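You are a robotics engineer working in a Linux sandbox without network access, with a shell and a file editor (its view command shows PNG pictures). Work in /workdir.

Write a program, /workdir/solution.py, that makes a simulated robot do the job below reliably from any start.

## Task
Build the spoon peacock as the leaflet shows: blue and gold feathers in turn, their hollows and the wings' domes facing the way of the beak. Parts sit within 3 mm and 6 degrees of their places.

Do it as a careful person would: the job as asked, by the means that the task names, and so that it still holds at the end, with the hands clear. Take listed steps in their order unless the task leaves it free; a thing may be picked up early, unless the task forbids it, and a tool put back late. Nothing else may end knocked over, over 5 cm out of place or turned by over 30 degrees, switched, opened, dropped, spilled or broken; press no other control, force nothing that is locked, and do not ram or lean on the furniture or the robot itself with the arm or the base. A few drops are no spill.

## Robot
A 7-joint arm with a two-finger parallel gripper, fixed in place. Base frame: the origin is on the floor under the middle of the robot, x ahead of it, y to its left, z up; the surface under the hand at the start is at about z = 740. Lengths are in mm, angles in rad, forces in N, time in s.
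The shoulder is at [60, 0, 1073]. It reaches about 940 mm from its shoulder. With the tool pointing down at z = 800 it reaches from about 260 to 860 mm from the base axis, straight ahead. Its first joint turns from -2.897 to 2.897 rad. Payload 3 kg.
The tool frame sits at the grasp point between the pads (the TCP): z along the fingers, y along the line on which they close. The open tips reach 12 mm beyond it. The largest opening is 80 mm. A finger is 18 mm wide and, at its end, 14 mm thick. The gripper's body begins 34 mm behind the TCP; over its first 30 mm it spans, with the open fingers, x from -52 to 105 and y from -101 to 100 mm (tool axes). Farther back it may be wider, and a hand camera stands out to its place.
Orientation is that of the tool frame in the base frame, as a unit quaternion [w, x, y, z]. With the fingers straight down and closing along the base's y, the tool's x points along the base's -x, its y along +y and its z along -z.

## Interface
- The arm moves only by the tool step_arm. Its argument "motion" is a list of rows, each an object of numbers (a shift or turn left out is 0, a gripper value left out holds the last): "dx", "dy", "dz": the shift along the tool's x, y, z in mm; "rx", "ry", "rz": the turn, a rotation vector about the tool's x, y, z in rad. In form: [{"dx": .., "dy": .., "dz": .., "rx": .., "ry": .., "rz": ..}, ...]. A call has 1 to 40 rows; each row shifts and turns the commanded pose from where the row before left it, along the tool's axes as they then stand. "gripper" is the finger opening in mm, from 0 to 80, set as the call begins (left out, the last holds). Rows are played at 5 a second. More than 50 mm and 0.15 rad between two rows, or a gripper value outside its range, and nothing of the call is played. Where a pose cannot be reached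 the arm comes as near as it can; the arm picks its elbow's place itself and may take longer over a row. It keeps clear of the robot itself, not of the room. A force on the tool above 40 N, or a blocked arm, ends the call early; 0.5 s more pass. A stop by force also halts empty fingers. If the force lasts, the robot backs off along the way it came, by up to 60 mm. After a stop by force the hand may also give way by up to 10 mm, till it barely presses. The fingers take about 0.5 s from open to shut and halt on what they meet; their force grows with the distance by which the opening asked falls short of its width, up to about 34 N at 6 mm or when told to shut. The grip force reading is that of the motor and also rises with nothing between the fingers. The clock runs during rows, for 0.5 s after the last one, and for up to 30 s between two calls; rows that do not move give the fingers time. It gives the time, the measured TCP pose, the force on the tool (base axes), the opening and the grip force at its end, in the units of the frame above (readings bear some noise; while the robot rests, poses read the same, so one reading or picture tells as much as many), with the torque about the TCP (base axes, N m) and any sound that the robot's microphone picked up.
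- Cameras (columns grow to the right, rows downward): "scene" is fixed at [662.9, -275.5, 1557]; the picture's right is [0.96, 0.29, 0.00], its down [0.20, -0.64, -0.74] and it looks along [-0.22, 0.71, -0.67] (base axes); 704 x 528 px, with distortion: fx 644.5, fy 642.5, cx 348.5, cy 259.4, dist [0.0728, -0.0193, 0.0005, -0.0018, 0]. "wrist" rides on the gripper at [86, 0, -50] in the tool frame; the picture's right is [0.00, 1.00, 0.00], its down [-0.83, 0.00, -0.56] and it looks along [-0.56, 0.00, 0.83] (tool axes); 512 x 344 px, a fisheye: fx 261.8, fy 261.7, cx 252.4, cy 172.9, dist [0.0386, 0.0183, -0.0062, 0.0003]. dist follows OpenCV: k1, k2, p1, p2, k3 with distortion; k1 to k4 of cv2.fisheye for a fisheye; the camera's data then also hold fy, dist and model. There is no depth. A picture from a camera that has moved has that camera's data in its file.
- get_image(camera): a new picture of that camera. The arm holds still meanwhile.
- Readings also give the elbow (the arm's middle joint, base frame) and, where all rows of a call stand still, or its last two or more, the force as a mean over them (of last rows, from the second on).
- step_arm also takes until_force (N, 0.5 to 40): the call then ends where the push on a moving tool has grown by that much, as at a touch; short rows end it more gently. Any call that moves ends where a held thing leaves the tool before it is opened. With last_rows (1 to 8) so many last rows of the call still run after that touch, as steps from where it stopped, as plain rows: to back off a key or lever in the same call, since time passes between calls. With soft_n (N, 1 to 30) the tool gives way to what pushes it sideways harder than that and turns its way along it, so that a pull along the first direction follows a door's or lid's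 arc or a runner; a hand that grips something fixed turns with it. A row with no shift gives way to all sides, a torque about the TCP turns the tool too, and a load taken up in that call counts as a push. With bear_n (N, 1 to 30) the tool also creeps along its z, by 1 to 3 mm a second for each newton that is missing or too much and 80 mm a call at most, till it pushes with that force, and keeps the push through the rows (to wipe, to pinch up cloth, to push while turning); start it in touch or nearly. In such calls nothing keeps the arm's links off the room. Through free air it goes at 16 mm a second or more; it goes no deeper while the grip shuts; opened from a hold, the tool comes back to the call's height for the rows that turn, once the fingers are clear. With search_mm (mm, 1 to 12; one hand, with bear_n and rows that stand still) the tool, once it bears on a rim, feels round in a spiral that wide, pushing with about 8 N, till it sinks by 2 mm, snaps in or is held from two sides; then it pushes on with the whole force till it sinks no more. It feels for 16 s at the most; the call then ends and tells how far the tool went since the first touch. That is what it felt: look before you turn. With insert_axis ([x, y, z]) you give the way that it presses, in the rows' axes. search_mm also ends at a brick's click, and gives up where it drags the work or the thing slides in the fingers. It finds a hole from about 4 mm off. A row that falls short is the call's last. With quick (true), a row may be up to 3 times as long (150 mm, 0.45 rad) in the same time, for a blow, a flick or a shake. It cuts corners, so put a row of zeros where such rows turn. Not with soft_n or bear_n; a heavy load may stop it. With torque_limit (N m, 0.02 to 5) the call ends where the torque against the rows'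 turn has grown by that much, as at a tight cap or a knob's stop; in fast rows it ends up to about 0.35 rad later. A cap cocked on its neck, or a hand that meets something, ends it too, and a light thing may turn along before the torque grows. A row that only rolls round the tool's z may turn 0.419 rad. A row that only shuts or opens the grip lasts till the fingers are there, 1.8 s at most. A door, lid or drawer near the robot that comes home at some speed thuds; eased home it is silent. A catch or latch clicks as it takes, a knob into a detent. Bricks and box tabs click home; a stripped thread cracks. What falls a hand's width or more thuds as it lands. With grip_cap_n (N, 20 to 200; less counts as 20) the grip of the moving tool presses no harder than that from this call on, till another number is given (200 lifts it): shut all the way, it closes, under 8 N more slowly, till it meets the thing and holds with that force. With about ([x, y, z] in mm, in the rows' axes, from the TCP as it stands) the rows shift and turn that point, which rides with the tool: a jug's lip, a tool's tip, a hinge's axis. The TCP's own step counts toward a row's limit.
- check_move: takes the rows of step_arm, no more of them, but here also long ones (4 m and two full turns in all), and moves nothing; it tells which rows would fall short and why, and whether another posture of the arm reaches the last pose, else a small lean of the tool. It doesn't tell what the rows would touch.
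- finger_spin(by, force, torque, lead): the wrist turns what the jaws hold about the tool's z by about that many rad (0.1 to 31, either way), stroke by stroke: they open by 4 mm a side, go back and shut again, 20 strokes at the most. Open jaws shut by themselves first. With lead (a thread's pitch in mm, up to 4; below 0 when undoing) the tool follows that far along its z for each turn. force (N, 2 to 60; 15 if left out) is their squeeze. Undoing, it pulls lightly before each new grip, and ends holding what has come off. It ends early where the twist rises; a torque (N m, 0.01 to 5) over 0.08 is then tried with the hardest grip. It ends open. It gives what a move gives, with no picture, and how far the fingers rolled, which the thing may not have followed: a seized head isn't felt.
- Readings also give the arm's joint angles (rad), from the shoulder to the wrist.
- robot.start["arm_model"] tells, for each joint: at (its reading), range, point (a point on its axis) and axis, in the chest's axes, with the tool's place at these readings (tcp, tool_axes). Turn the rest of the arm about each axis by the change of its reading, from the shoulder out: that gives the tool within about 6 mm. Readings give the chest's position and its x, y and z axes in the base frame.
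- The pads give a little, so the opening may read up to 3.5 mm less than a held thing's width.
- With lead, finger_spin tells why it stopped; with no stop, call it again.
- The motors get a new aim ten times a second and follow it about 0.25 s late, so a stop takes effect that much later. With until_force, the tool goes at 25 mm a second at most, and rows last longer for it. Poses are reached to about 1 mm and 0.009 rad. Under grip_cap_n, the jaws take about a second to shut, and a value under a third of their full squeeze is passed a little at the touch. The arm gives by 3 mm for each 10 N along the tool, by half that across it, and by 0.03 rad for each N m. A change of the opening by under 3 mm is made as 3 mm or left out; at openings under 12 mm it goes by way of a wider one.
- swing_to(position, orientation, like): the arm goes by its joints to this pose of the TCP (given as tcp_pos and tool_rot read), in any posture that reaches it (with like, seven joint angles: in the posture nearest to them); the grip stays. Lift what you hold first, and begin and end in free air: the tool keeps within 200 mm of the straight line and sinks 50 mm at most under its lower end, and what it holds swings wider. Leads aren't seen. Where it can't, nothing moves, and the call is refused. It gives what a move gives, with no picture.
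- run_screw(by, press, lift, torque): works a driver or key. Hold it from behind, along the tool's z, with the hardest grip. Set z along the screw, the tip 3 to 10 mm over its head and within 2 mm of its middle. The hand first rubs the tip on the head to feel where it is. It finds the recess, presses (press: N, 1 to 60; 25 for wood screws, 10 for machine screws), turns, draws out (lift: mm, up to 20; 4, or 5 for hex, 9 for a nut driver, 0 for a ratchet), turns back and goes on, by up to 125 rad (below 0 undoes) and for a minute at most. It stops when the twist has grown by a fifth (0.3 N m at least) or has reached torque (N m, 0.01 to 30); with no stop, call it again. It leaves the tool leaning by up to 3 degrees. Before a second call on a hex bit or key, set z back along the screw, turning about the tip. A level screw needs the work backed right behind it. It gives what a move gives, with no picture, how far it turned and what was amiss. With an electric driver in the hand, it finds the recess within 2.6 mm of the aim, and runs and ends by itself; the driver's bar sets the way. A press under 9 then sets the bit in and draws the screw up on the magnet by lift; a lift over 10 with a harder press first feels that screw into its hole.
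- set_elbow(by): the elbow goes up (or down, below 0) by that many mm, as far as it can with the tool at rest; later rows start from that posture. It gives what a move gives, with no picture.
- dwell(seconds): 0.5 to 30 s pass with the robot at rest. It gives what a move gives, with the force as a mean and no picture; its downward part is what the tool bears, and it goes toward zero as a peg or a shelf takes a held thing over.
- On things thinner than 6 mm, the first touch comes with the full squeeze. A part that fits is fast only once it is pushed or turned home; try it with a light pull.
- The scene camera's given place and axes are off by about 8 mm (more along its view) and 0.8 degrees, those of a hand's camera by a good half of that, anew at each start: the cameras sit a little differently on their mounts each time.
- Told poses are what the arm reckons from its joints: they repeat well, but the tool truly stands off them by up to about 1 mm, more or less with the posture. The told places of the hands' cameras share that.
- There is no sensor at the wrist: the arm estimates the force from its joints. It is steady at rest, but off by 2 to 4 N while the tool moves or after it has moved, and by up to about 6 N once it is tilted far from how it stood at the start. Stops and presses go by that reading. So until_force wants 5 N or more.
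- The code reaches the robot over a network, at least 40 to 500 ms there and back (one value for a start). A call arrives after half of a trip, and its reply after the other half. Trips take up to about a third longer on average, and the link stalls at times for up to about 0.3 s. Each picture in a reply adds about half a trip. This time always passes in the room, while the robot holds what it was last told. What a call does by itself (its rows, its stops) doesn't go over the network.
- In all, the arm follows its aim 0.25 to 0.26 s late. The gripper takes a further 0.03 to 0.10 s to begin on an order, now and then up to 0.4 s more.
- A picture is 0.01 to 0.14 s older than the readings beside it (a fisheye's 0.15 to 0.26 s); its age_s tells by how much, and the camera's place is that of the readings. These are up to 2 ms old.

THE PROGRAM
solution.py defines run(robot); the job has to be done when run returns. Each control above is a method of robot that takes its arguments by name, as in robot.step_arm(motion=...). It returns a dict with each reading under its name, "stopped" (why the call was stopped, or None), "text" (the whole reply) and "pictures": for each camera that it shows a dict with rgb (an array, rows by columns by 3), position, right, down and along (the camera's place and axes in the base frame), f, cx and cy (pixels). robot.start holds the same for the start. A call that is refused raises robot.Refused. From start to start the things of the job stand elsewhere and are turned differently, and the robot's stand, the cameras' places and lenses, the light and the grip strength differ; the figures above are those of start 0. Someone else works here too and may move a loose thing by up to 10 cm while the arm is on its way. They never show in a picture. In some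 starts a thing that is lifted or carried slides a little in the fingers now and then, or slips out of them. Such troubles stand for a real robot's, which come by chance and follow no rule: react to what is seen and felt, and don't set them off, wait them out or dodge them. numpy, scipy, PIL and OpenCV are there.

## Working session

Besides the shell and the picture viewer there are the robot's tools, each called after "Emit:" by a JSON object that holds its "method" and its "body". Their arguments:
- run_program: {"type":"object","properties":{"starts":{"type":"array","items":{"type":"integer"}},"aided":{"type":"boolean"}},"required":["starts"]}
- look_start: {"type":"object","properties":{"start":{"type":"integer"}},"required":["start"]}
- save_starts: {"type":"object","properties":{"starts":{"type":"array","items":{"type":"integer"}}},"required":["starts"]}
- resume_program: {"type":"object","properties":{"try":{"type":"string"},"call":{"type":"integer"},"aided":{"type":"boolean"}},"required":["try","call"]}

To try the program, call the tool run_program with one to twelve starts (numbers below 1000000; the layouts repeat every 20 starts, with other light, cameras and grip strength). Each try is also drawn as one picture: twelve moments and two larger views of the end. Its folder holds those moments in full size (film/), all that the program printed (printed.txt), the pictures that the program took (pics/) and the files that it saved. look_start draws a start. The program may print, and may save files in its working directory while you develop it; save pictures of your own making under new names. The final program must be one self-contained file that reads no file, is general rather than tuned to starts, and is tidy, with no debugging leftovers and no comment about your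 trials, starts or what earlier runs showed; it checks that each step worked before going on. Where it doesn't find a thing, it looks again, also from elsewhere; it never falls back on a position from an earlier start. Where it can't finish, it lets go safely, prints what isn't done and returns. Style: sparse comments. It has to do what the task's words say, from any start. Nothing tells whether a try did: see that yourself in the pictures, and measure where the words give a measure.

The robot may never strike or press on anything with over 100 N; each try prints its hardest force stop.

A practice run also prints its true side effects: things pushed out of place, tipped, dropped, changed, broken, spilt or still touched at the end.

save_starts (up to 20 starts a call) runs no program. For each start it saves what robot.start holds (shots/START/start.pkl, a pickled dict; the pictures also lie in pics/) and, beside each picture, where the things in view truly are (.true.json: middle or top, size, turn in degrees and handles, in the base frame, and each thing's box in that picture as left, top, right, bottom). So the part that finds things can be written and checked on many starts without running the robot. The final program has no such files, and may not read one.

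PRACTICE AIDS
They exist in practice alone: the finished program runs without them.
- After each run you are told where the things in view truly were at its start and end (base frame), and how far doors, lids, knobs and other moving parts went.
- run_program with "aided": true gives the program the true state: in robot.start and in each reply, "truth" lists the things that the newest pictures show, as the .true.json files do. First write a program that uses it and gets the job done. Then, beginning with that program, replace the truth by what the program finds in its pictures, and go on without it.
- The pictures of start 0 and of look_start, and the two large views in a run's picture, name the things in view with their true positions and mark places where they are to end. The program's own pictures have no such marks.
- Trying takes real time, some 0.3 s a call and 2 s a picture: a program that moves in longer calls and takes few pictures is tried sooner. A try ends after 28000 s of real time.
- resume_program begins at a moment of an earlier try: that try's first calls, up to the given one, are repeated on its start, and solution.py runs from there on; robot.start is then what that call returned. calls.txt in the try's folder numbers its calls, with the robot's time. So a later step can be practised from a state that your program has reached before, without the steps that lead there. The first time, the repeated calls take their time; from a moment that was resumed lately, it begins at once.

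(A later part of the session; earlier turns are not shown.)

Emit:
{"method": "run_program", "body": {"starts": [40,41,42,43,44,45,46,47,48,49,50,52], "aided": true}}

```text
start 40: the program ran to its end; ended at 860 s after 456 calls; force stops 0; side effects: none; picture: runs/022_start40/film.png
truly, at the start (base frame, mm): peacock plinth middle [395.0, 388.0, 780.0], turned -53.0 degrees; tail fan middle [695.0, 269.0, 803.0], turned -45.0 degrees; blue feather middle [201.0, 720.0, 812.0], turned -41.0 degrees; gold feather middle [167.0, 643.0, 812.0], turned -41.0 degrees; blue feather middle [239.0, 687.0, 812.0], turned -41.0 degrees; gold feather middle [205.0, 610.0, 812.0], turned -41.0 degrees; blue feather middle [276.0, 654.0, 812.0], turned -41.0 degrees; gold feather middle [243.0, 577.0, 812.0], turned -41.0 degrees; blue feather middle [314.0, 621.0, 812.0], turned -41.0 degrees; leg tube middle [631.0, 242.0, 777.0], turned -45.0 degrees; leg tube middle [666.0, 206.0, 777.0], turned -45.0 degrees; peacock body middle [604.0, 334.0, 795.0], turned -45.0 degrees; wing middle [507.0, 253.0, 785.0], turned -45.0 degrees; wing middle [546.0, 214.0, 785.0], turned -45.0 degrees; peacock neck middle [812.0, 304.0, 747.0], turned 104.0 degrees; crest middle [584.0, 181.0, 769.0], turned -45.0 degrees
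truly, at the end (base frame, mm): peacock plinth middle [396.0, 389.0, 780.0], turned -53.0 degrees; tail fan middle [427.0, 412.0, 821.0], turned -53.0 degrees; blue feather middle [379.0, 480.0, 867.0], turned -53.0 degrees; gold feather middle [393.0, 462.0, 890.0], turned -53.0 degrees; blue feather middle [409.0, 439.0, 905.0], turned -53.0 degrees; gold feather middle [433.0, 413.0, 910.0], turned -53.0 degrees; blue feather middle [451.0, 384.0, 903.0], turned -53.0 degrees; gold feather middle [468.0, 362.0, 887.0], turned -53.0 degrees; blue feather middle [480.0, 344.0, 863.0], turned -53.0 degrees; leg tube middle [376.0, 389.0, 785.0], turned -30.0 degrees; leg tube middle [391.0, 370.0, 785.0], turned -52.0 degrees; peacock body middle [318.0, 290.0, 762.0], turned 159.0 degrees; wing middle [507.0, 253.0, 785.0], turned -46.0 degrees; wing middle [546.0, 214.0, 785.0], turned -46.0 degrees; peacock neck middle [812.0, 304.0, 747.0], turned 104.0 degrees; crest middle [585.0, 182.0, 769.0], turned -46.0 degrees
the tube seems to have slid in the fingers
the body did not go in
the body is not where it was put
mpt
    self.take_stock()
    ~~~~~~~~~~~~~~~^^
  File "solution.py", line 1163, in take_stock
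    self.find(part, pictures)
    ~~~~~~~~~^^^^^^^^^^^^^^^^
  File "solution.py", line 1667, in find2
    if part.kind in ('fan','body','neck'): raise ValueError('lost')
                                           ^^^^^^^^^^^^^^^^^^^^^^^^
ValueError: lost

seated 10 real 860 pictures 173

start 41: the program ran to its end; ended at 967 s after 611 calls; force stops 0; side effects: peacock neck is still touched; picture: runs/022_start41/film.png
truly, at the start (base frame, mm): peacock plinth middle [571.0, -95.0, 780.0], turned 28.0 degrees; tail fan middle [598.0, -374.0, 803.0], turned -88.0 degrees; blue feather middle [498.0, 217.0, 812.0], turned -60.0 degrees; gold feather middle [441.0, 155.0, 812.0], turned -60.0 degrees; blue feather middle [523.0, 174.0, 812.0], turned -60.0 degrees; gold feather middle [466.0, 112.0, 812.0], turned -60.0 degrees; blue feather middle [548.0, 131.0, 812.0], turned -60.0 degrees; gold feather middle [492.0, 69.0, 812.0], turned -60.0 degrees; blue feather middle [573.0, 87.0, 812.0], turned -60.0 degrees; leg tube middle [533.0, -351.0, 777.0], turned -88.0 degrees; leg tube middle [534.0, -401.0, 777.0], turned -88.0 degrees; peacock body middle [575.0, -264.0, 795.0], turned -88.0 degrees; wing middle [449.0, -258.0, 785.0], turned -88.0 degrees; wing middle [451.0, -313.0, 785.0], turned -88.0 degrees; peacock neck middle [361.0, -124.0, 747.0], turned 123.0 degrees; crest middle [457.0, -363.0, 769.0], turned -88.0 degrees
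truly, at the end (base frame, mm): peacock plinth middle [571.0, -90.0, 780.0], turned -91.0 degrees; tail fan middle [610.0, -91.0, 821.0], turned -91.0 degrees; blue feather middle [613.0, -7.0, 867.0], turned -90.0 degrees; gold feather middle [613.0, -30.0, 890.0], turned -90.0 degrees; blue feather middle [613.0, -58.0, 905.0], turned -90.0 degrees; gold feather middle [615.0, -90.0, 910.0], turned -90.0 degrees; blue feather middle [612.0, -128.0, 903.0], turned -91.0 degrees; gold feather middle [612.0, -156.0, 887.0], turned -91.0 degrees; blue feather middle [611.0, -177.0, 863.0], turned -91.0 degrees; leg tube middle [556.0, -78.0, 785.0], turned -90.0 degrees; leg tube middle [556.0, -102.0, 785.0], turned -90.0 degrees; peacock body middle [556.0, -90.0, 837.0], turned -90.0 degrees; wing middle [563.0, -42.0, 880.0], turned -91.0 degrees; wing middle [562.0, -138.0, 880.0], turned -90.0 degrees; peacock neck middle [471.0, -572.0, 1156.0], turned -51.0 degrees; crest middle [457.0, -363.0, 769.0], turned -88.0 degrees
the tube did not go in
the tube did not go in
the tube did not go in
the tube did not go in
the tube did not go in
the tube did not go in
the arm was stopped on its way
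no place before the leaflet is in reach
no place before the leaflet is in reach
no place before the leaflet is in reach
no place before the leaflet is in reach
no place before the leaflet is in reach
no place before the leaflet is in reach
no place before the leaflet is in reach
no place before the leaflet is in reach
no place before the leaflet is in reach
no place before the leaflet is in reach
no place before the leaflet is in reach
no place before the leaflet is in reach
no place before the leaflet is in reach
seated 13 real 1101 pictures 221

start 42: the program ran to its end; ended at 390 s after 199 calls; force stops 1, the hardest at 40 N; side effects: none; picture: runs/022_start42/film.png
truly, at the start (base frame, mm): peacock plinth middle [586.0, 64.0, 780.0], turned -98.0 degrees; tail fan middle [568.0, -289.0, 803.0], turned -104.0 degrees; blue feather middle [661.0, 331.0, 812.0], turned -105.0 degrees; gold feather middle [577.0, 327.0, 812.0], turned -105.0 degrees; blue feather middle [648.0, 283.0, 812.0], turned -105.0 degrees; gold feather middle [564.0, 279.0, 812.0], turned -105.0 degrees; blue feather middle [636.0, 235.0, 812.0], turned -105.0 degrees; gold feather middle [552.0, 231.0, 812.0], turned -105.0 degrees; blue feather middle [623.0, 186.0, 812.0], turned -105.0 degrees; leg tube middle [511.0, -248.0, 777.0], turned -104.0 degrees; leg tube middle [499.0, -297.0, 777.0], turned -104.0 degrees; peacock body middle [576.0, -177.0, 795.0], turned -104.0 degrees; wing middle [457.0, -136.0, 785.0], turned -104.0 degrees; wing middle [443.0, -190.0, 785.0], turned -104.0 degrees; peacock neck middle [353.0, 14.0, 747.0], turned -83.0 degrees; crest middle [435.0, -239.0, 769.0], turned -104.0 degrees
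truly, at the end (base frame, mm): peacock plinth middle [587.0, 63.0, 780.0], turned -98.0 degrees; tail fan middle [625.0, 58.0, 821.0], turned -98.0 degrees; blue feather middle [661.0, 334.0, 812.0], turned -104.0 degrees; gold feather middle [693.0, 315.0, 755.0], turned -102.0 degrees; blue feather middle [648.0, 283.0, 812.0], turned -105.0 degrees; gold feather middle [630.0, 62.0, 910.0], turned -98.0 degrees; blue feather middle [636.0, 235.0, 812.0], turned -105.0 degrees; gold feather middle [620.0, -4.0, 889.0], turned -98.0 degrees; blue feather middle [623.0, 186.0, 812.0], turned -105.0 degrees; leg tube middle [511.0, -248.0, 777.0], turned -104.0 degrees; leg tube middle [498.0, -297.0, 777.0], turned -104.0 degrees; peacock body middle [576.0, -177.0, 795.0], turned -104.0 degrees; wing middle [457.0, -136.0, 785.0], turned -104.0 degrees; wing middle [443.0, -189.0, 785.0], turned -104.0 degrees; peacock neck middle [353.0, 14.0, 747.0], turned -83.0 degrees; crest middle [435.0, -239.0, 769.0], turned -104.0 degrees
the gold feather slipped out of the fingers
the fingers did not get hold of the gold feather
no grip suits the gold feather
no grip suits the gold feather
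no grip suits the gold feather
no grip suits the gold feather
no grip suits the gold feather
no grip suits the gold feather
no grip suits the gold feather
no grip suits the gold feather
no grip suits the gold feather
no grip suits the gold feather
no grip suits the gold feather
no grip suits the gold feather
seated 3 real 387 pictures 77

start 43: the program ran to its end; ended at 975 s after 550 calls; force stops 0; side effects: peacock neck is still touched; picture: runs/022_start43/film.png
truly, at the start (base frame, mm): peacock plinth middle [539.0, 323.0, 780.0], turned 156.0 degrees; tail fan middle [776.0, 90.0, 803.0], turned -48.0 degrees; blue feather middle [416.0, 631.0, 812.0], turned -72.0 degrees; gold feather middle [348.0, 582.0, 812.0], turned -72.0 degrees; blue feather middle [431.0, 583.0, 812.0], turned -72.0 degrees; gold feather middle [363.0, 535.0, 812.0], turned -72.0 degrees; blue feather middle [447.0, 535.0, 812.0], turned -72.0 degrees; gold feather middle [378.0, 487.0, 812.0], turned -72.0 degrees; blue feather middle [462.0, 488.0, 812.0], turned -72.0 degrees; leg tube middle [711.0, 64.0, 777.0], turned -48.0 degrees; leg tube middle [744.0, 27.0, 777.0], turned -48.0 degrees; peacock body middle [687.0, 158.0, 795.0], turned -48.0 degrees; wing middle [587.0, 81.0, 785.0], turned -48.0 degrees; wing middle [624.0, 40.0, 785.0], turned -48.0 degrees; peacock neck middle [699.0, 308.0, 747.0], turned 174.0 degrees; crest middle [662.0, 6.0, 769.0], turned -48.0 degrees
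truly, at the end (base frame, mm): peacock plinth middle [541.0, 324.0, 780.0], turned -67.0 degrees; blue feather middle [545.0, 417.0, 867.0], turned -67.0 degrees; gold feather middle [554.0, 397.0, 890.0], turned -67.0 degrees; blue feather middle [565.0, 371.0, 905.0], turned -67.0 degrees; gold feather middle [604.0, 281.0, 887.0], turned -67.0 degrees; blue feather middle [612.0, 261.0, 864.0], turned -67.0 degrees; peacock neck middle [794.0, 277.0, 774.0], turned 113.0 degrees; crest middle [662.0, 7.0, 769.0], turned -48.0 degrees; parts block middle [693.0, 76.0, 765.0], turned -48.0 degrees; leaflet middle [788.0, 505.0, 873.0], turned -50.0 degrees
the fingers did not get hold of the neck
no place before the leaflet is in reach
no place before the leaflet is in reach
no place before the leaflet is in reach
no place before the leaflet is in reach
no place before the leaflet is in reach
no place before the leaflet is in reach
no place before the leaflet is in reach
no place before the leaflet is in reach
no place before the leaflet is in reach
no place before the leaflet is in reach
no place before the leaflet is in reach
no place before the leaflet is in reach
no place before the leaflet is in reach
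seated 13 real 945 pictures 197

start 44: the program ran to its end; ended at 841 s after 516 calls; force stops 1, the hardest at 76 N; side effects: peacock neck is still touched; picture: runs/022_start44/film.png
truly, at the start (base frame, mm): peacock plinth middle [421.0, 546.0, 780.0], turned 17.0 degrees; tail fan middle [678.0, 270.0, 803.0], turned -51.0 degrees; blue feather middle [158.0, 559.0, 812.0], turned -32.0 degrees; gold feather middle [137.0, 478.0, 812.0], turned -32.0 degrees; blue feather middle [201.0, 533.0, 812.0], turned -32.0 degrees; gold feather middle [180.0, 452.0, 812.0], turned -32.0 degrees; blue feather middle [243.0, 507.0, 812.0], turned -32.0 degrees; gold feather middle [223.0, 426.0, 812.0], turned -32.0 degrees; blue feather middle [286.0, 481.0, 812.0], turned -32.0 degrees; leg tube middle [612.0, 248.0, 777.0], turned -51.0 degrees; leg tube middle [643.0, 209.0, 777.0], turned -51.0 degrees; peacock body middle [593.0, 342.0, 795.0], turned -51.0 degrees; wing middle [489.0, 271.0, 785.0], turned -51.0 degrees; wing middle [524.0, 228.0, 785.0], turned -51.0 degrees; peacock neck middle [336.0, 366.0, 747.0], turned -173.0 degrees; crest middle [559.0, 193.0, 769.0], turned -51.0 degrees
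truly, at the end (base frame, mm): peacock plinth middle [421.0, 547.0, 780.0], turned -45.0 degrees; tail fan middle [448.0, 574.0, 821.0], turned -46.0 degrees; blue feather middle [390.0, 636.0, 865.0], turned -46.0 degrees; gold feather middle [406.0, 621.0, 888.0], turned -46.0 degrees; blue feather middle [425.0, 600.0, 904.0], turned -46.0 degrees; gold feather middle [451.0, 576.0, 910.0], turned -46.0 degrees; blue feather middle [474.0, 551.0, 904.0], turned -46.0 degrees; gold feather middle [494.0, 531.0, 888.0], turned -46.0 degrees; blue feather middle [509.0, 515.0, 865.0], turned -46.0 degrees; peacock body middle [409.0, 536.0, 837.0], turned -45.0 degrees; wing middle [381.0, 574.0, 880.0], turned -45.0 degrees; wing middle [448.0, 506.0, 880.0], turned -45.0 degrees; peacock neck middle [338.0, 371.0, 775.0], turned 136.0 degrees; crest middle [560.0, 192.0, 769.0], turned -51.0 degrees; feather block middle [198.0, 481.0, 750.0], turned -32.0 degrees; parts block middle [595.0, 260.0, 765.0], turned -51.0 degrees
no clear way was found
no clear way was found
no clear way was found
no clear way was found
no clear way was found
no clear way was found
no clear way was found
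no clear way was found
no clear way was found
no clear way was found
no clear way was found
no clear way was found
no clear way was found
no clear way was found
no clear way was found
seated 13 real 823 pictures 183

start 45: the program ran to its end; ended at 697 s after 424 calls; force stops 0; side effects: none; picture: runs/022_start45/film.png
truly, at the start (base frame, mm): peacock plinth middle [583.0, -132.0, 780.0], turned 140.0 degrees; tail fan middle [587.0, -429.0, 803.0], turned -69.0 degrees; blue feather middle [517.0, 216.0, 812.0], turned -65.0 degrees; gold feather middle [455.0, 160.0, 812.0], turned -65.0 degrees; blue feather middle [538.0, 171.0, 812.0], turned -65.0 degrees; gold feather middle [476.0, 115.0, 812.0], turned -65.0 degrees; blue feather middle [559.0, 126.0, 812.0], turned -65.0 degrees; gold feather middle [497.0, 69.0, 812.0], turned -65.0 degrees; blue feather middle [580.0, 80.0, 812.0], turned -65.0 degrees; leg tube middle [518.0, -429.0, 777.0], turned -69.0 degrees; leg tube middle [535.0, -475.0, 777.0], turned -69.0 degrees; peacock body middle [529.0, -333.0, 795.0], turned -69.0 degrees; wing middle [409.0, -368.0, 785.0], turned -69.0 degrees; wing middle [428.0, -420.0, 785.0], turned -69.0 degrees; peacock neck middle [410.0, -222.0, 747.0], turned -60.0 degrees; crest middle [450.0, -465.0, 769.0], turned -69.0 degrees
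truly, at the end (base frame, mm): peacock plinth middle [585.0, -133.0, 780.0], turned -111.0 degrees; tail fan middle [621.0, -146.0, 821.0], turned -111.0 degrees; blue feather middle [653.0, -68.0, 866.0], turned -111.0 degrees; gold feather middle [646.0, -89.0, 889.0], turned -111.0 degrees; blue feather middle [711.0, 58.0, 746.0], turned 73.0 degrees; gold feather middle [625.0, -149.0, 910.0], turned -111.0 degrees; blue feather middle [610.0, -180.0, 904.0], turned -111.0 degrees; gold feather middle [601.0, -206.0, 888.0], turned -111.0 degrees; blue feather middle [592.0, -226.0, 864.0], turned -111.0 degrees; leg tube middle [574.0, -116.0, 785.0], turned -114.0 degrees; leg tube middle [566.0, -138.0, 785.0], turned -111.0 degrees; peacock body middle [506.0, -25.0, 763.0], turned 5.0 degrees; wing middle [408.0, -368.0, 785.0], turned -69.0 degrees; wing middle [428.0, -420.0, 785.0], turned -69.0 degrees; peacock neck middle [410.0, -222.0, 747.0], turned -60.0 degrees; crest middle [451.0, -465.0, 769.0], turned -69.0 degrees
the blue feather slipped out of the fingers
skipped
the body seems to have slid in the fingers
the body is not where it was put
mpt
    self.take_stock()
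    ~~~~~~~~~~~~~~~^^
  File "solution.py", line 1163, in take_stock
    self.find(part, pictures)
    ~~~~~~~~~^^^^^^^^^^^^^^^^
  File "solution.py", line 1667, in find2
    if part.kind in ('fan','body','neck'): raise ValueError('lost')
                                           ^^^^^^^^^^^^^^^^^^^^^^^^
ValueError: lost

seated 10 real 689 pictures 158

start 46: the program ran to its end; ended at 1204 s after 592 calls; force stops 0; side effects: peacock body is still touched; picture: runs/022_start46/film.png
truly, at the start (base frame, mm): peacock plinth middle [507.0, 480.0, 780.0], turned 86.0 degrees; tail fan middle [728.0, 308.0, 803.0], turned -22.0 degrees; blue feather middle [195.0, 538.0, 812.0], turned -39.0 degrees; gold feather middle [164.0, 460.0, 812.0], turned -39.0 degrees; blue feather middle [234.0, 506.0, 812.0], turned -39.0 degrees; gold feather middle [203.0, 428.0, 812.0], turned -39.0 degrees; blue feather middle [273.0, 475.0, 812.0], turned -39.0 degrees; gold feather middle [242.0, 397.0, 812.0], turned -39.0 degrees; blue feather middle [312.0, 443.0, 812.0], turned -39.0 degrees; leg tube middle [680.0, 257.0, 777.0], turned -22.0 degrees; leg tube middle [727.0, 239.0, 777.0], turned -22.0 degrees; peacock body middle [618.0, 330.0, 795.0], turned -22.0 degrees; wing middle [562.0, 218.0, 785.0], turned -22.0 degrees; wing middle [614.0, 197.0, 785.0], turned -22.0 degrees; peacock neck middle [388.0, 144.0, 747.0], turned 47.0 degrees; crest middle [662.0, 183.0, 769.0], turned -22.0 degrees
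truly, at the end (base frame, mm): peacock plinth middle [508.0, 480.0, 780.0], turned -54.0 degrees; tail fan middle [539.0, 502.0, 821.0], turned -55.0 degrees; blue feather middle [493.0, 572.0, 866.0], turned -54.0 degrees; gold feather middle [506.0, 554.0, 889.0], turned -54.0 degrees; blue feather middle [522.0, 531.0, 905.0], turned -54.0 degrees; gold feather middle [545.0, 504.0, 910.0], turned -55.0 degrees; blue feather middle [562.0, 474.0, 903.0], turned -55.0 degrees; gold feather middle [579.0, 452.0, 887.0], turned -55.0 degrees; blue feather middle [591.0, 434.0, 864.0], turned -55.0 degrees; leg tube middle [488.0, 481.0, 785.0], turned -54.0 degrees; leg tube middle [471.0, 482.0, 776.0], turned 67.0 degrees; peacock body middle [677.0, 526.0, 963.0], turned -45.0 degrees; wing middle [562.0, 218.0, 785.0], turned -22.0 degrees; wing middle [614.0, 198.0, 785.0], turned -22.0 degrees; crest middle [662.0, 184.0, 769.0], turned -22.0 degrees; leaflet middle [709.0, 570.0, 873.0], turned -46.0 degrees
the tube did not go in
the tube did not go in
the tube did not go in
the tube did not go in
the tube did not go in
the tube did not go in
the tube did not go in
the tube did not go in
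the tube did not go in
the tube did not go in
the tube is not where it was put
skipped
no clear way was found
no clear way was found
no clear way was found
no clear way was found
no clear way was found
no clear way was found
no clear way was found
no clear way was found
no clear way was found
no clear way was found
no clear way was found
no clear way was found
no clear way was found
no clear way was found
seated 10 real 1217 pictures 215

start 47: the program ran to its end; ended at 736 s after 435 calls; force stops 0; side effects: none; picture: runs/022_start47/film.png
truly, at the start (base frame, mm): peacock plinth middle [604.0, 356.0, 780.0], turned -69.0 degrees; tail fan middle [885.0, 270.0, 803.0], turned -28.0 degrees; blue feather middle [380.0, 667.0, 812.0], turned -36.0 degrees; gold feather middle [353.0, 588.0, 812.0], turned -36.0 degrees; blue feather middle [420.0, 638.0, 812.0], turned -36.0 degrees; gold feather middle [394.0, 559.0, 812.0], turned -36.0 degrees; blue feather middle [461.0, 609.0, 812.0], turned -36.0 degrees; gold feather middle [434.0, 529.0, 812.0], turned -36.0 degrees; blue feather middle [501.0, 580.0, 812.0], turned -36.0 degrees; leg tube middle [833.0, 225.0, 777.0], turned -28.0 degrees; leg tube middle [877.0, 201.0, 777.0], turned -28.0 degrees; peacock body middle [779.0, 304.0, 795.0], turned -28.0 degrees; wing middle [711.0, 198.0, 785.0], turned -28.0 degrees; wing middle [760.0, 172.0, 785.0], turned -28.0 degrees; peacock neck middle [594.0, 186.0, 747.0], turned -129.0 degrees; crest middle [806.0, 153.0, 769.0], turned -28.0 degrees
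truly, at the end (base frame, mm): peacock plinth middle [584.0, 355.0, 780.0], turned -67.0 degrees; tail fan middle [619.0, 371.0, 821.0], turned -67.0 degrees; blue feather middle [588.0, 450.0, 865.0], turned -67.0 degrees; gold feather middle [597.0, 430.0, 888.0], turned -67.0 degrees; blue feather middle [609.0, 404.0, 904.0], turned -67.0 degrees; gold feather middle [623.0, 372.0, 910.0], turned -67.0 degrees; blue feather middle [636.0, 340.0, 904.0], turned -67.0 degrees; gold feather middle [646.0, 314.0, 888.0], turned -67.0 degrees; blue feather middle [654.0, 294.0, 865.0], turned -67.0 degrees; leg tube middle [564.0, 360.0, 785.0], turned -79.0 degrees; leg tube middle [574.0, 338.0, 785.0], turned -68.0 degrees; peacock body middle [569.0, 349.0, 837.0], turned -67.0 degrees; wing middle [711.0, 198.0, 785.0], turned -28.0 degrees; wing middle [651.0, 581.0, 745.0], turned 43.0 degrees; peacock neck middle [594.0, 186.0, 747.0], turned -129.0 degrees; crest middle [806.0, 153.0, 769.0], turned -28.0 degrees
the wing slipped out of the fingers
no grip suits the wing
no grip suits the wing
no grip suits the wing
no grip suits the wing
no grip suits the wing
no grip suits the wing
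no grip suits the wing
no grip suits the wing
no grip suits the wing
no grip suits the wing
no grip suits the wing
no grip suits the wing
no grip suits the wing
seated 11 real 802 pictures 160

start 48: the program ran to its end; ended at 766 s after 398 calls; force stops 0; side effects: none; picture: runs/022_start48/film.png
truly, at the start (base frame, mm): peacock plinth middle [598.0, 406.0, 780.0], turned -108.0 degrees; tail fan middle [810.0, 235.0, 803.0], turned -53.0 degrees; blue feather middle [397.0, 607.0, 812.0], turned -73.0 degrees; gold feather middle [327.0, 560.0, 812.0], turned -73.0 degrees; blue feather middle [411.0, 559.0, 812.0], turned -73.0 degrees; gold feather middle [342.0, 512.0, 812.0], turned -73.0 degrees; blue feather middle [426.0, 512.0, 812.0], turned -73.0 degrees; gold feather middle [357.0, 464.0, 812.0], turned -73.0 degrees; blue feather middle [440.0, 464.0, 812.0], turned -73.0 degrees; leg tube middle [743.0, 215.0, 777.0], turned -53.0 degrees; leg tube middle [773.0, 176.0, 777.0], turned -53.0 degrees; peacock body middle [728.0, 310.0, 795.0], turned -53.0 degrees; wing middle [622.0, 243.0, 785.0], turned -53.0 degrees; wing middle [655.0, 199.0, 785.0], turned -53.0 degrees; peacock neck middle [533.0, 100.0, 747.0], turned -72.0 degrees; crest middle [689.0, 162.0, 769.0], turned -53.0 degrees
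truly, at the end (base frame, mm): peacock plinth middle [598.0, 405.0, 780.0], turned -48.0 degrees; tail fan middle [626.0, 431.0, 821.0], turned -48.0 degrees; blue feather middle [571.0, 495.0, 866.0], turned -48.0 degrees; gold feather middle [587.0, 479.0, 889.0], turned -48.0 degrees; blue feather middle [605.0, 458.0, 904.0], turned -48.0 degrees; gold feather middle [630.0, 433.0, 910.0], turned -48.0 degrees; blue feather middle [652.0, 406.0, 904.0], turned -48.0 degrees; gold feather middle [671.0, 386.0, 888.0], turned -48.0 degrees; blue feather middle [685.0, 369.0, 864.0], turned -48.0 degrees; leg tube middle [578.0, 403.0, 785.0], turned -47.0 degrees; leg tube middle [594.0, 385.0, 785.0], turned -47.0 degrees; peacock body middle [728.0, 310.0, 795.0], turned -53.0 degrees; wing middle [621.0, 243.0, 785.0], turned -53.0 degrees; wing middle [655.0, 199.0, 785.0], turned -53.0 degrees; peacock neck middle [533.0, 100.0, 747.0], turned -72.0 degrees; crest middle [688.0, 162.0, 769.0], turned -53.0 degrees
no grip suits the body
no grip suits the body
no grip suits the body
no grip suits the body
no grip suits the body
no grip suits the body
no grip suits the body
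no grip suits the body
no grip suits the body
no grip suits the body
no grip suits the body
no grip suits the body
no grip suits the body
no grip suits the body
seated 10 real 724 pictures 142

start 49: the program ran to its end; ended at 1411 s after 740 calls; force stops 0; side effects: peacock neck is still touched; picture: runs/022_start49/film.png
truly, at the start (base frame, mm): peacock plinth middle [625.0, 107.0, 780.0], turned -109.0 degrees; tail fan middle [562.0, -430.0, 803.0], turned -98.0 degrees; blue feather middle [402.0, 163.0, 812.0], turned -53.0 degrees; gold feather middle [353.0, 95.0, 812.0], turned -53.0 degrees; blue feather middle [432.0, 123.0, 812.0], turned -53.0 degrees; gold feather middle [383.0, 55.0, 812.0], turned -53.0 degrees; blue feather middle [462.0, 83.0, 812.0], turned -53.0 degrees; gold feather middle [413.0, 15.0, 812.0], turned -53.0 degrees; blue feather middle [492.0, 43.0, 812.0], turned -53.0 degrees; leg tube middle [501.0, -396.0, 777.0], turned -98.0 degrees; leg tube middle [494.0, -446.0, 777.0], turned -98.0 degrees; peacock body middle [557.0, -318.0, 795.0], turned -98.0 degrees; wing middle [434.0, -291.0, 785.0], turned -98.0 degrees; wing middle [426.0, -346.0, 785.0], turned -98.0 degrees; peacock neck middle [339.0, -436.0, 747.0], turned -145.0 degrees; crest middle [424.0, -396.0, 769.0], turned -98.0 degrees
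truly, at the end (base frame, mm): peacock plinth middle [626.0, 110.0, 780.0], turned -107.0 degrees; tail fan middle [662.0, 99.0, 821.0], turned -107.0 degrees; gold feather middle [620.0, -215.0, 742.0], turned 142.0 degrees; blue feather middle [673.0, 130.0, 905.0], turned -108.0 degrees; gold feather middle [665.0, 92.0, 910.0], turned -107.0 degrees; blue feather middle [653.0, 63.0, 903.0], turned -107.0 degrees; gold feather middle [645.0, 36.0, 887.0], turned -107.0 degrees; blue feather middle [636.0, 17.0, 863.0], turned -106.0 degrees; leg tube middle [608.0, 104.0, 785.0], turned 48.0 degrees; peacock body middle [611.0, 115.0, 837.0], turned -107.0 degrees; wing middle [631.0, 159.0, 880.0], turned -108.0 degrees; wing middle [603.0, 68.0, 880.0], turned -107.0 degrees; peacock neck middle [420.0, -349.0, 839.0], turned -98.0 degrees; crest middle [424.0, -396.0, 769.0], turned -98.0 degrees; parts block middle [498.0, -376.0, 765.0], turned -98.0 degrees; leaflet middle [822.0, -208.0, 873.0], turned -86.0 degrees
the gold feather slipped out of the fingers
skipped
the blue feather slipped out of the fingers
skipped
the tube slipped out of the fingers
the fingers did not get hold of the tube
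the fingers did not get hold of the tube
the fingers did not get hold of the tube
the fingers did not get hold of the tube
the fingers did not get hold of the tube
the body did not go in
the neck seems to have slid in the fingers
no clear way was found
no clear way was found
no clear way was found
no clear way was found
no clear way was found
no clear way was found
no clear way was found
no clear way was found
no clear way was found
no clear way was found
no clear way was found
no clear way was found
no clear way was found
seated 13 real 1341 pictures 276

start 50: the program ran to its end; ended at 619 s after 429 calls; force stops 0; side effects: peacock leg is still touched; picture: runs/022_start50/film.png
truly, at the start (base frame, mm): peacock plinth middle [307.0, 387.0, 780.0], turned -109.0 degrees; tail fan middle [538.0, 209.0, 803.0], turned -46.0 degrees; blue feather middle [217.0, 711.0, 812.0], turned -52.0 degrees; gold feather middle [170.0, 642.0, 812.0], turned -52.0 degrees; blue feather middle [248.0, 672.0, 812.0], turned -52.0 degrees; gold feather middle [201.0, 603.0, 812.0], turned -52.0 degrees; blue feather middle [279.0, 633.0, 812.0], turned -52.0 degrees; gold feather middle [232.0, 563.0, 812.0], turned -52.0 degrees; blue feather middle [310.0, 593.0, 812.0], turned -52.0 degrees; leg tube middle [474.0, 181.0, 777.0], turned -46.0 degrees; leg tube middle [509.0, 145.0, 777.0], turned -46.0 degrees; peacock body middle [447.0, 273.0, 795.0], turned -46.0 degrees; wing middle [350.0, 193.0, 785.0], turned -46.0 degrees; wing middle [389.0, 153.0, 785.0], turned -46.0 degrees; peacock neck middle [716.0, 202.0, 747.0], turned 154.0 degrees; crest middle [427.0, 121.0, 769.0], turned -46.0 degrees
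truly, at the end (base frame, mm): peacock plinth middle [344.0, 430.0, 780.0], turned -46.0 degrees; tail fan middle [371.0, 456.0, 821.0], turned -46.0 degrees; blue feather middle [315.0, 518.0, 867.0], turned -46.0 degrees; gold feather middle [377.0, 458.0, 910.0], turned -46.0 degrees; blue feather middle [398.0, 431.0, 903.0], turned -46.0 degrees; gold feather middle [418.0, 412.0, 887.0], turned -46.0 degrees; blue feather middle [432.0, 395.0, 863.0], turned -46.0 degrees; leg tube middle [449.0, 610.0, 910.0], turned -56.0 degrees; leg tube middle [509.0, 145.0, 777.0], turned -46.0 degrees; peacock body middle [446.0, 273.0, 795.0], turned -46.0 degrees; wing middle [388.0, 153.0, 785.0], turned -46.0 degrees; peacock neck middle [716.0, 202.0, 747.0], turned 154.0 degrees; crest middle [427.0, 121.0, 769.0], turned -46.0 degrees; leaflet middle [509.0, 656.0, 873.0], turned -42.0 degrees; feather block middle [227.0, 623.0, 750.0], turned -52.0 degrees
the gold feather did not go in
no clear way was found
no clear way was found
no clear way was found
no clear way was found
no clear way was found
no clear way was found
no clear way was found
no clear way was found
no clear way was found
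no clear way was found
no clear way was found
no clear way was found
no clear way was found
no clear way was found
seated 8 real 637 pictures 169

start 52: the program ran to its end; ended at 334 s after 185 calls; force stops 1, the hardest at 41 N; side effects: none; picture: runs/022_start52/film.png
truly, at the start (base frame, mm): peacock plinth middle [415.0, -124.0, 780.0], turned -59.0 degrees; tail fan middle [528.0, -427.0, 803.0], turned -80.0 degrees; blue feather middle [596.0, 206.0, 812.0], turned -96.0 degrees; gold feather middle [514.0, 189.0, 812.0], turned -96.0 degrees; blue feather middle [591.0, 156.0, 812.0], turned -96.0 degrees; gold feather middle [509.0, 140.0, 812.0], turned -96.0 degrees; blue feather middle [586.0, 106.0, 812.0], turned -96.0 degrees; gold feather middle [504.0, 90.0, 812.0], turned -96.0 degrees; blue feather middle [580.0, 56.0, 812.0], turned -96.0 degrees; leg tube middle [459.0, -413.0, 777.0], turned -80.0 degrees; leg tube middle [468.0, -463.0, 777.0], turned -80.0 degrees; peacock body middle [489.0, -322.0, 795.0], turned -80.0 degrees; wing middle [364.0, -334.0, 785.0], turned -80.0 degrees; wing middle [373.0, -388.0, 785.0], turned -80.0 degrees; peacock neck middle [547.0, -187.0, 747.0], turned 44.0 degrees; crest middle [387.0, -437.0, 769.0], turned -80.0 degrees
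truly, at the end (base frame, mm): peacock plinth middle [476.0, -44.0, 780.0], turned -103.0 degrees; tail fan middle [513.0, -53.0, 821.0], turned -103.0 degrees; blue feather middle [597.0, 206.0, 812.0], turned -96.0 degrees; gold feather middle [531.0, 7.0, 888.0], turned -103.0 degrees; blue feather middle [591.0, 156.0, 812.0], turned -96.0 degrees; gold feather middle [517.0, -54.0, 910.0], turned -103.0 degrees; blue feather middle [586.0, 106.0, 812.0], turned -96.0 degrees; gold feather middle [502.0, -115.0, 888.0], turned -104.0 degrees; blue feather middle [580.0, 57.0, 812.0], turned -96.0 degrees; leg tube middle [459.0, -413.0, 777.0], turned -80.0 degrees; leg tube middle [468.0, -463.0, 777.0], turned -80.0 degrees; peacock body middle [489.0, -322.0, 795.0], turned -80.0 degrees; wing middle [363.0, -334.0, 785.0], turned -80.0 degrees; wing middle [373.0, -388.0, 785.0], turned -80.0 degrees; peacock neck middle [547.0, -187.0, 747.0], turned 44.0 degrees; crest middle [386.0, -437.0, 769.0], turned -80.0 degrees
no grip suits the blue feather
no grip suits the blue feather
no grip suits the blue feather
no grip suits the blue feather
no grip suits the blue feather
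no grip suits the blue feather
no grip suits the blue feather
no grip suits the blue feather
no grip suits the blue feather
no grip suits the blue feather
no grip suits the blue feather
no grip suits the blue feather
no grip suits the blue feather
no grip suits the blue feather
seated 4 real 326 pictures 69
```

```bash
cd /workdir
for s in 40 41 42 43 44 45 46 47 48 49 50 52; do echo "== $s"; grep "TROUBLE\|  !" runs/022_start$s/log.txt | cut -c1-230 | awk '{k=$3$4$5$6$7$8$9$10; if(k!=p)print; p=k}' | head -12; done; grep -h drift runs/022*/log.txt | wc -l
```

```text
== 40
 653.8 c340 TROUBLE Trouble the tube seems to have slid in the fingers ['advance', 'insert'] [374.8 388.1 880.7]
 793.7 c419    ! stopped in row 4: the force on the tool changed by as much as was asked; the commanded pose now lies on the row's line, as far along as the tool got [] F [1.3, 0.1, 0.0] open 12.5
 797.4 c421 TROUBLE Trouble the body did not go in ['advance', 'insert'] [361.6 364.6 899.7]
 821.6 c436    ! stopped in row 6: the force on the tool changed by as much as was asked; the commanded pose now lies on the row's line, as far along as the tool got [] F [0.0, 0.4, 0.4] open 12.5
 837.8 c446 TROUBLE Trouble the body is not where it was put ['advance'] [378.6 321.9 925.1]
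== 41
 556.2 c343    ! stopped in row 4: the force on the tool changed by as much as was asked; the commanded pose now lies on the row's line, as far along as the tool got [] F [0.6, -0.1, 2.5] open 11.0
 559.1 c345 TROUBLE Trouble the tube did not go in ['advance', 'insert'] [552.4 -83.5 866.8]
 582.3 c362    ! stopped in row 4: the force on the tool changed by as much as was asked; the commanded pose now lies on the row's line, as far along as the tool got [] F [-1.0, -1.3, 0.7] open 11.0
 585.2 c364 TROUBLE Trouble the tube did not go in ['advance', 'insert'] [553.6 -83.8 867.6]
 604.0 c377    ! stopped in row 4: the force on the tool changed by as much as was asked; the commanded pose now lies on the row's line, as far along as the tool got [] F [-0.2, 0.5, 2.3] open 11.0
 607.0 c379 TROUBLE Trouble the tube did not go in ['advance', 'insert'] [550.2 -84.4 867.9]
 679.8 c432    ! stopped in row 4: the force on the tool changed by as much as was asked; the commanded pose now lies on the row's line, as far along as the tool got [] F [-2.1, -1.4, 3.7] open 11.0
 682.8 c434 TROUBLE Trouble the tube did not go in ['advance', 'insert'] [ 553.1 -108.   866.2]
 705.5 c448    ! stopped in row 3: the force on the tool changed by as much as was asked; the commanded pose now lies on the row's line, as far along as the tool got [] F [0.9, -2.9, 0.4] open 11.0
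 708.4 c450 TROUBLE Trouble the tube did not go in ['advance', 'insert'] [ 552.  -107.8  866.2]
 730.9 c464    ! stopped in row 5: the force on the tool changed by as much as was asked; the commanded pose now lies on the row's line, as far along as the tool got [] F [0.2, -1.8, 3.2] open 11.0
 734.0 c466 TROUBLE Trouble the tube did not go in ['advance', 'insert'] [ 550.5 -108.2  867.3]
== 42
 136.1 c70    ! stopped in row 14: the force on the tool passed its limit at 40 N (the readings are from after the stop); the commanded pose is now the measured one [] F [1.6, -0.5, 0.8] open 7.6
 288.1 c155    ! stopped in row 9: the held thing left the tool; the commanded pose is now the measured one ['heard: thud'] F [2.7, 1.1, 0.9] open 0.0
 291.6 c155 TROUBLE Slipped the gold feather slipped out of the fingers ['advance', 'inspect', 'travel2', 'travel', 'play'] [ 587.8  312.6 1023.1]
 325.6 c172 TROUBLE Moved the fingers did not get hold of the gold feather ['advance', 'pick', 'take2', 'take'] [534.5 329.6 801. ]
 389.2 c199 TROUBLE Trouble no grip suits the gold feather ['advance', 'plan'] [377.   -0.8 860.2]
== 43
 907.0 c518 TROUBLE Moved the fingers did not get hold of the neck ['advance', 'pick', 'take2', 'take'] [792.4 251.  794.6]
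 907.0 c519    ! None ['out of reach, approached as far as the arm can: row 11 (row 11: the arm is stretched; short by 19.0 mm and 0.0 rad)'] F [-0.1, 1.2, 0.4] open 15.1
 974.8 c550 TROUBLE Trouble no place before the leaflet is in reach ['advance', 'inspect'] [750.7 253.1 782.8]
== 44
 576.7 c345    ! None ['out of reach, approached as far as the arm can: row 2 (row 2: the arm is stretched; short by 9.0 mm and 0.0 rad)'] F [-0.5, 1.0, -1.4] open 11.2
 785.3 c479 TROUBLE Trouble no clear way was found ['advance', 'insert', 'travel2', 'travel', 'route'] [540.9 703.8 993.6]
 788.9 c484    ! None ['out of reach, approached as far as the arm can: row 2 (row 2: the arm is stretched; short by 12.0 mm and 0.0 rad)'] F [-0.6, 1.2, -2.7] open 34.5
 838.1 c515    ! stopped in row 1: the force on the tool passed its limit at 76 N (the readings are from after the stop); the commanded pose is now the measured one [] F [0.1, 1.8, -0.9] open 5.8
 841.4 c516 TROUBLE Trouble no clear way was found ['advance', 'inspect', 'travel2', 'travel', 'route'] [335.6 322.2 785.3]
== 45
 438.8 c266    ! stopped in row 15: the held thing left the tool; the commanded pose is now the measured one [] F [2.0, -1.3, 1.2] open 0.0
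 442.6 c266 TROUBLE Slipped the blue feather slipped out of the fingers ['advance', 'inspect', 'travel2', 'travel', 'play'] [647.3  67.8 942.3]
 637.5 c389 TROUBLE Trouble the body seems to have slid in the fingers ['advance', 'insert'] [ 546.6 -117.4  914.5]
 676.0 c414 TROUBLE Trouble the body is not where it was put ['advance'] [ 515.4 -154.9  925. ]
== 46
 802.5 c388    ! stopped in row 4: the force on the tool changed by as much as was asked; the commanded pose now lies on the row's line, as far along as the tool got [] F [-0.9, -2.5, -0.6] open 11.2
 807.0 c390 TROUBLE Trouble the tube did not go in ['advance', 'insert'] [498.8 460.9 866.8]
 832.0 c403    ! stopped in row 4: the force on the tool changed by as much as was asked; the commanded pose now lies on the row's line, as far along as the tool got [] F [-1.6, -2.1, 1.2] open 11.2
 836.4 c405 TROUBLE Trouble the tube did not go in ['advance', 'insert'] [498.  460.7 866.8]
 861.5 c418    ! stopped in row 4: the force on the tool changed by as much as was asked; the commanded pose now lies on the row's line, as far along as the tool got [] F [-0.3, -0.8, 2.0] open 11.2
 866.1 c420 TROUBLE Trouble the tube did not go in ['advance', 'insert'] [496.1 459.5 867. ]
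 897.5 c437    ! stopped in row 4: the force on the tool changed by as much as was asked; the commanded pose now lies on the row's line, as far along as the tool got [] F [0.8, 0.2, -0.7] open 10.8
 901.8 c439 TROUBLE Trouble the tube did not go in ['advance', 'insert'] [500.9 460.1 868.3]
 927.9 c453    ! stopped in row 4: the force on the tool changed by as much as was asked; the commanded pose now lies on the row's line, as far along as the tool got [] F [-0.3, -0.2, 2.5] open 10.8
 932.4 c455 TROUBLE Trouble the tube did not go in ['advance', 'insert'] [494.4 459.  871.4]
 963.8 c472    ! stopped in row 4: the force on the tool changed by as much as was asked; the commanded pose now lies on the row's line, as far along as the tool got [] F [-0.5, -3.2, 0.8] open 11.2
 968.1 c474 TROUBLE Trouble the tube did not go in ['advance', 'insert'] [504.3 461.4 866.9]
== 47
 674.2 c399    ! None ['out of reach, approached as far as the arm can: row 2 (row 2: the arm is stretched; short by 13.0 mm and 0.0 rad)'] F [1.9, 0.1, -2.8] open 12.3
 717.3 c429    ! stopped in row 26: the held thing left the tool; the commanded pose is now the measured one ['heard: thud'] F [1.9, -0.1, -2.5] open 0.0
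 723.9 c429 TROUBLE Slipped the wing slipped out of the fingers ['advance', 'inspect', 'travel2', 'travel', 'play'] [675.  615.9 968.9]
 736.2 c435 TROUBLE Trouble no grip suits the wing ['advance', 'plan'] [542.1 630.6 890.8]
== 48
 764.9 c398 TROUBLE Trouble no grip suits the body ['advance', 'plan'] [573.7 330.2 864.5]
== 49
 257.0 c150    ! stopped in row 39: the held thing left the tool; the commanded pose is now the measured one ['heard: thud'] F [-0.9, 1.8, 2.8] open 0.0
 265.7 c150 TROUBLE Slipped the gold feather slipped out of the fingers ['advance', 'inspect', 'travel2', 'travel', 'play'] [ 675.1 -185.2 1032.4]
 464.2 c269    ! stopped in row 5: the held thing left the tool; the commanded pose is now the measured one [] F [0.1, 0.9, 3.4] open 0.0
 466.4 c269 TROUBLE Slipped the blue feather slipped out of the fingers ['advance', 'inspect', 'travel2', 'travel', 'play'] [ 398.9  161.8 1000.1]
 555.6 c324    ! stopped in row 10: the held thing left the tool; the commanded pose is now the measured one ['heard: thud'] F [0.2, 2.2, 4.2] open 0.0
 558.9 c324 TROUBLE Slipped the tube slipped out of the fingers ['advance', 'insert', 'travel2', 'travel', 'play'] [ 707.1 -185.3 1070.8]
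 584.3 c340 TROUBLE Moved the fingers did not get hold of the tube ['advance', 'pick', 'take2', 'take'] [ 633.2 -188.8  793.3]
1219.7 c626    ! stopped in row 5: the force on the tool changed by as much as was asked; the commanded pose now lies on the row's line, as far along as the tool got [] F [0.3, -0.2, 2.4] open 12.5
1223.0 c628 TROUBLE Trouble the body did not go in ['advance', 'insert'] [588.9 122.4 899.5]
1411.0 c740 TROUBLE Trouble the neck seems to have slid in the fingers ['advance', 'insert'] [ 429.5 -340.1  886.9]
1411.0 c740 TROUBLE Trouble no clear way was found ['advance', 'inspect', 'travel2', 'travel', 'route'] [ 429.5 -340.1  886.9]
== 50
 149.7 c81    ! stopped in row 14: the force on the tool changed by as much as was asked; the commanded pose now lies on the row's line, as far along as the tool got [] F [-1.6, -3.3, 2.7] open 7.7
 200.0 c114 TROUBLE Trouble the gold feather did not go in ['advance', 'insert'] [452.9 373.4 961.3]
 562.7 c351 TROUBLE Trouble no clear way was found ['advance', 'insert', 'travel2', 'travel', 'route'] [453.5 615.7 921.1]
== 52
 150.9 c78    ! stopped in row 14: the force on the tool passed its limit at 41 N (the readings are from after the stop); the commanded pose is now the measured one [] F [-3.5, -0.3, 2.7] open 7.7
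 333.3 c185 TROUBLE Trouble no grip suits the blue feather ['advance', 'plan'] [ 481.8  -37.9 1015.5]
0
```

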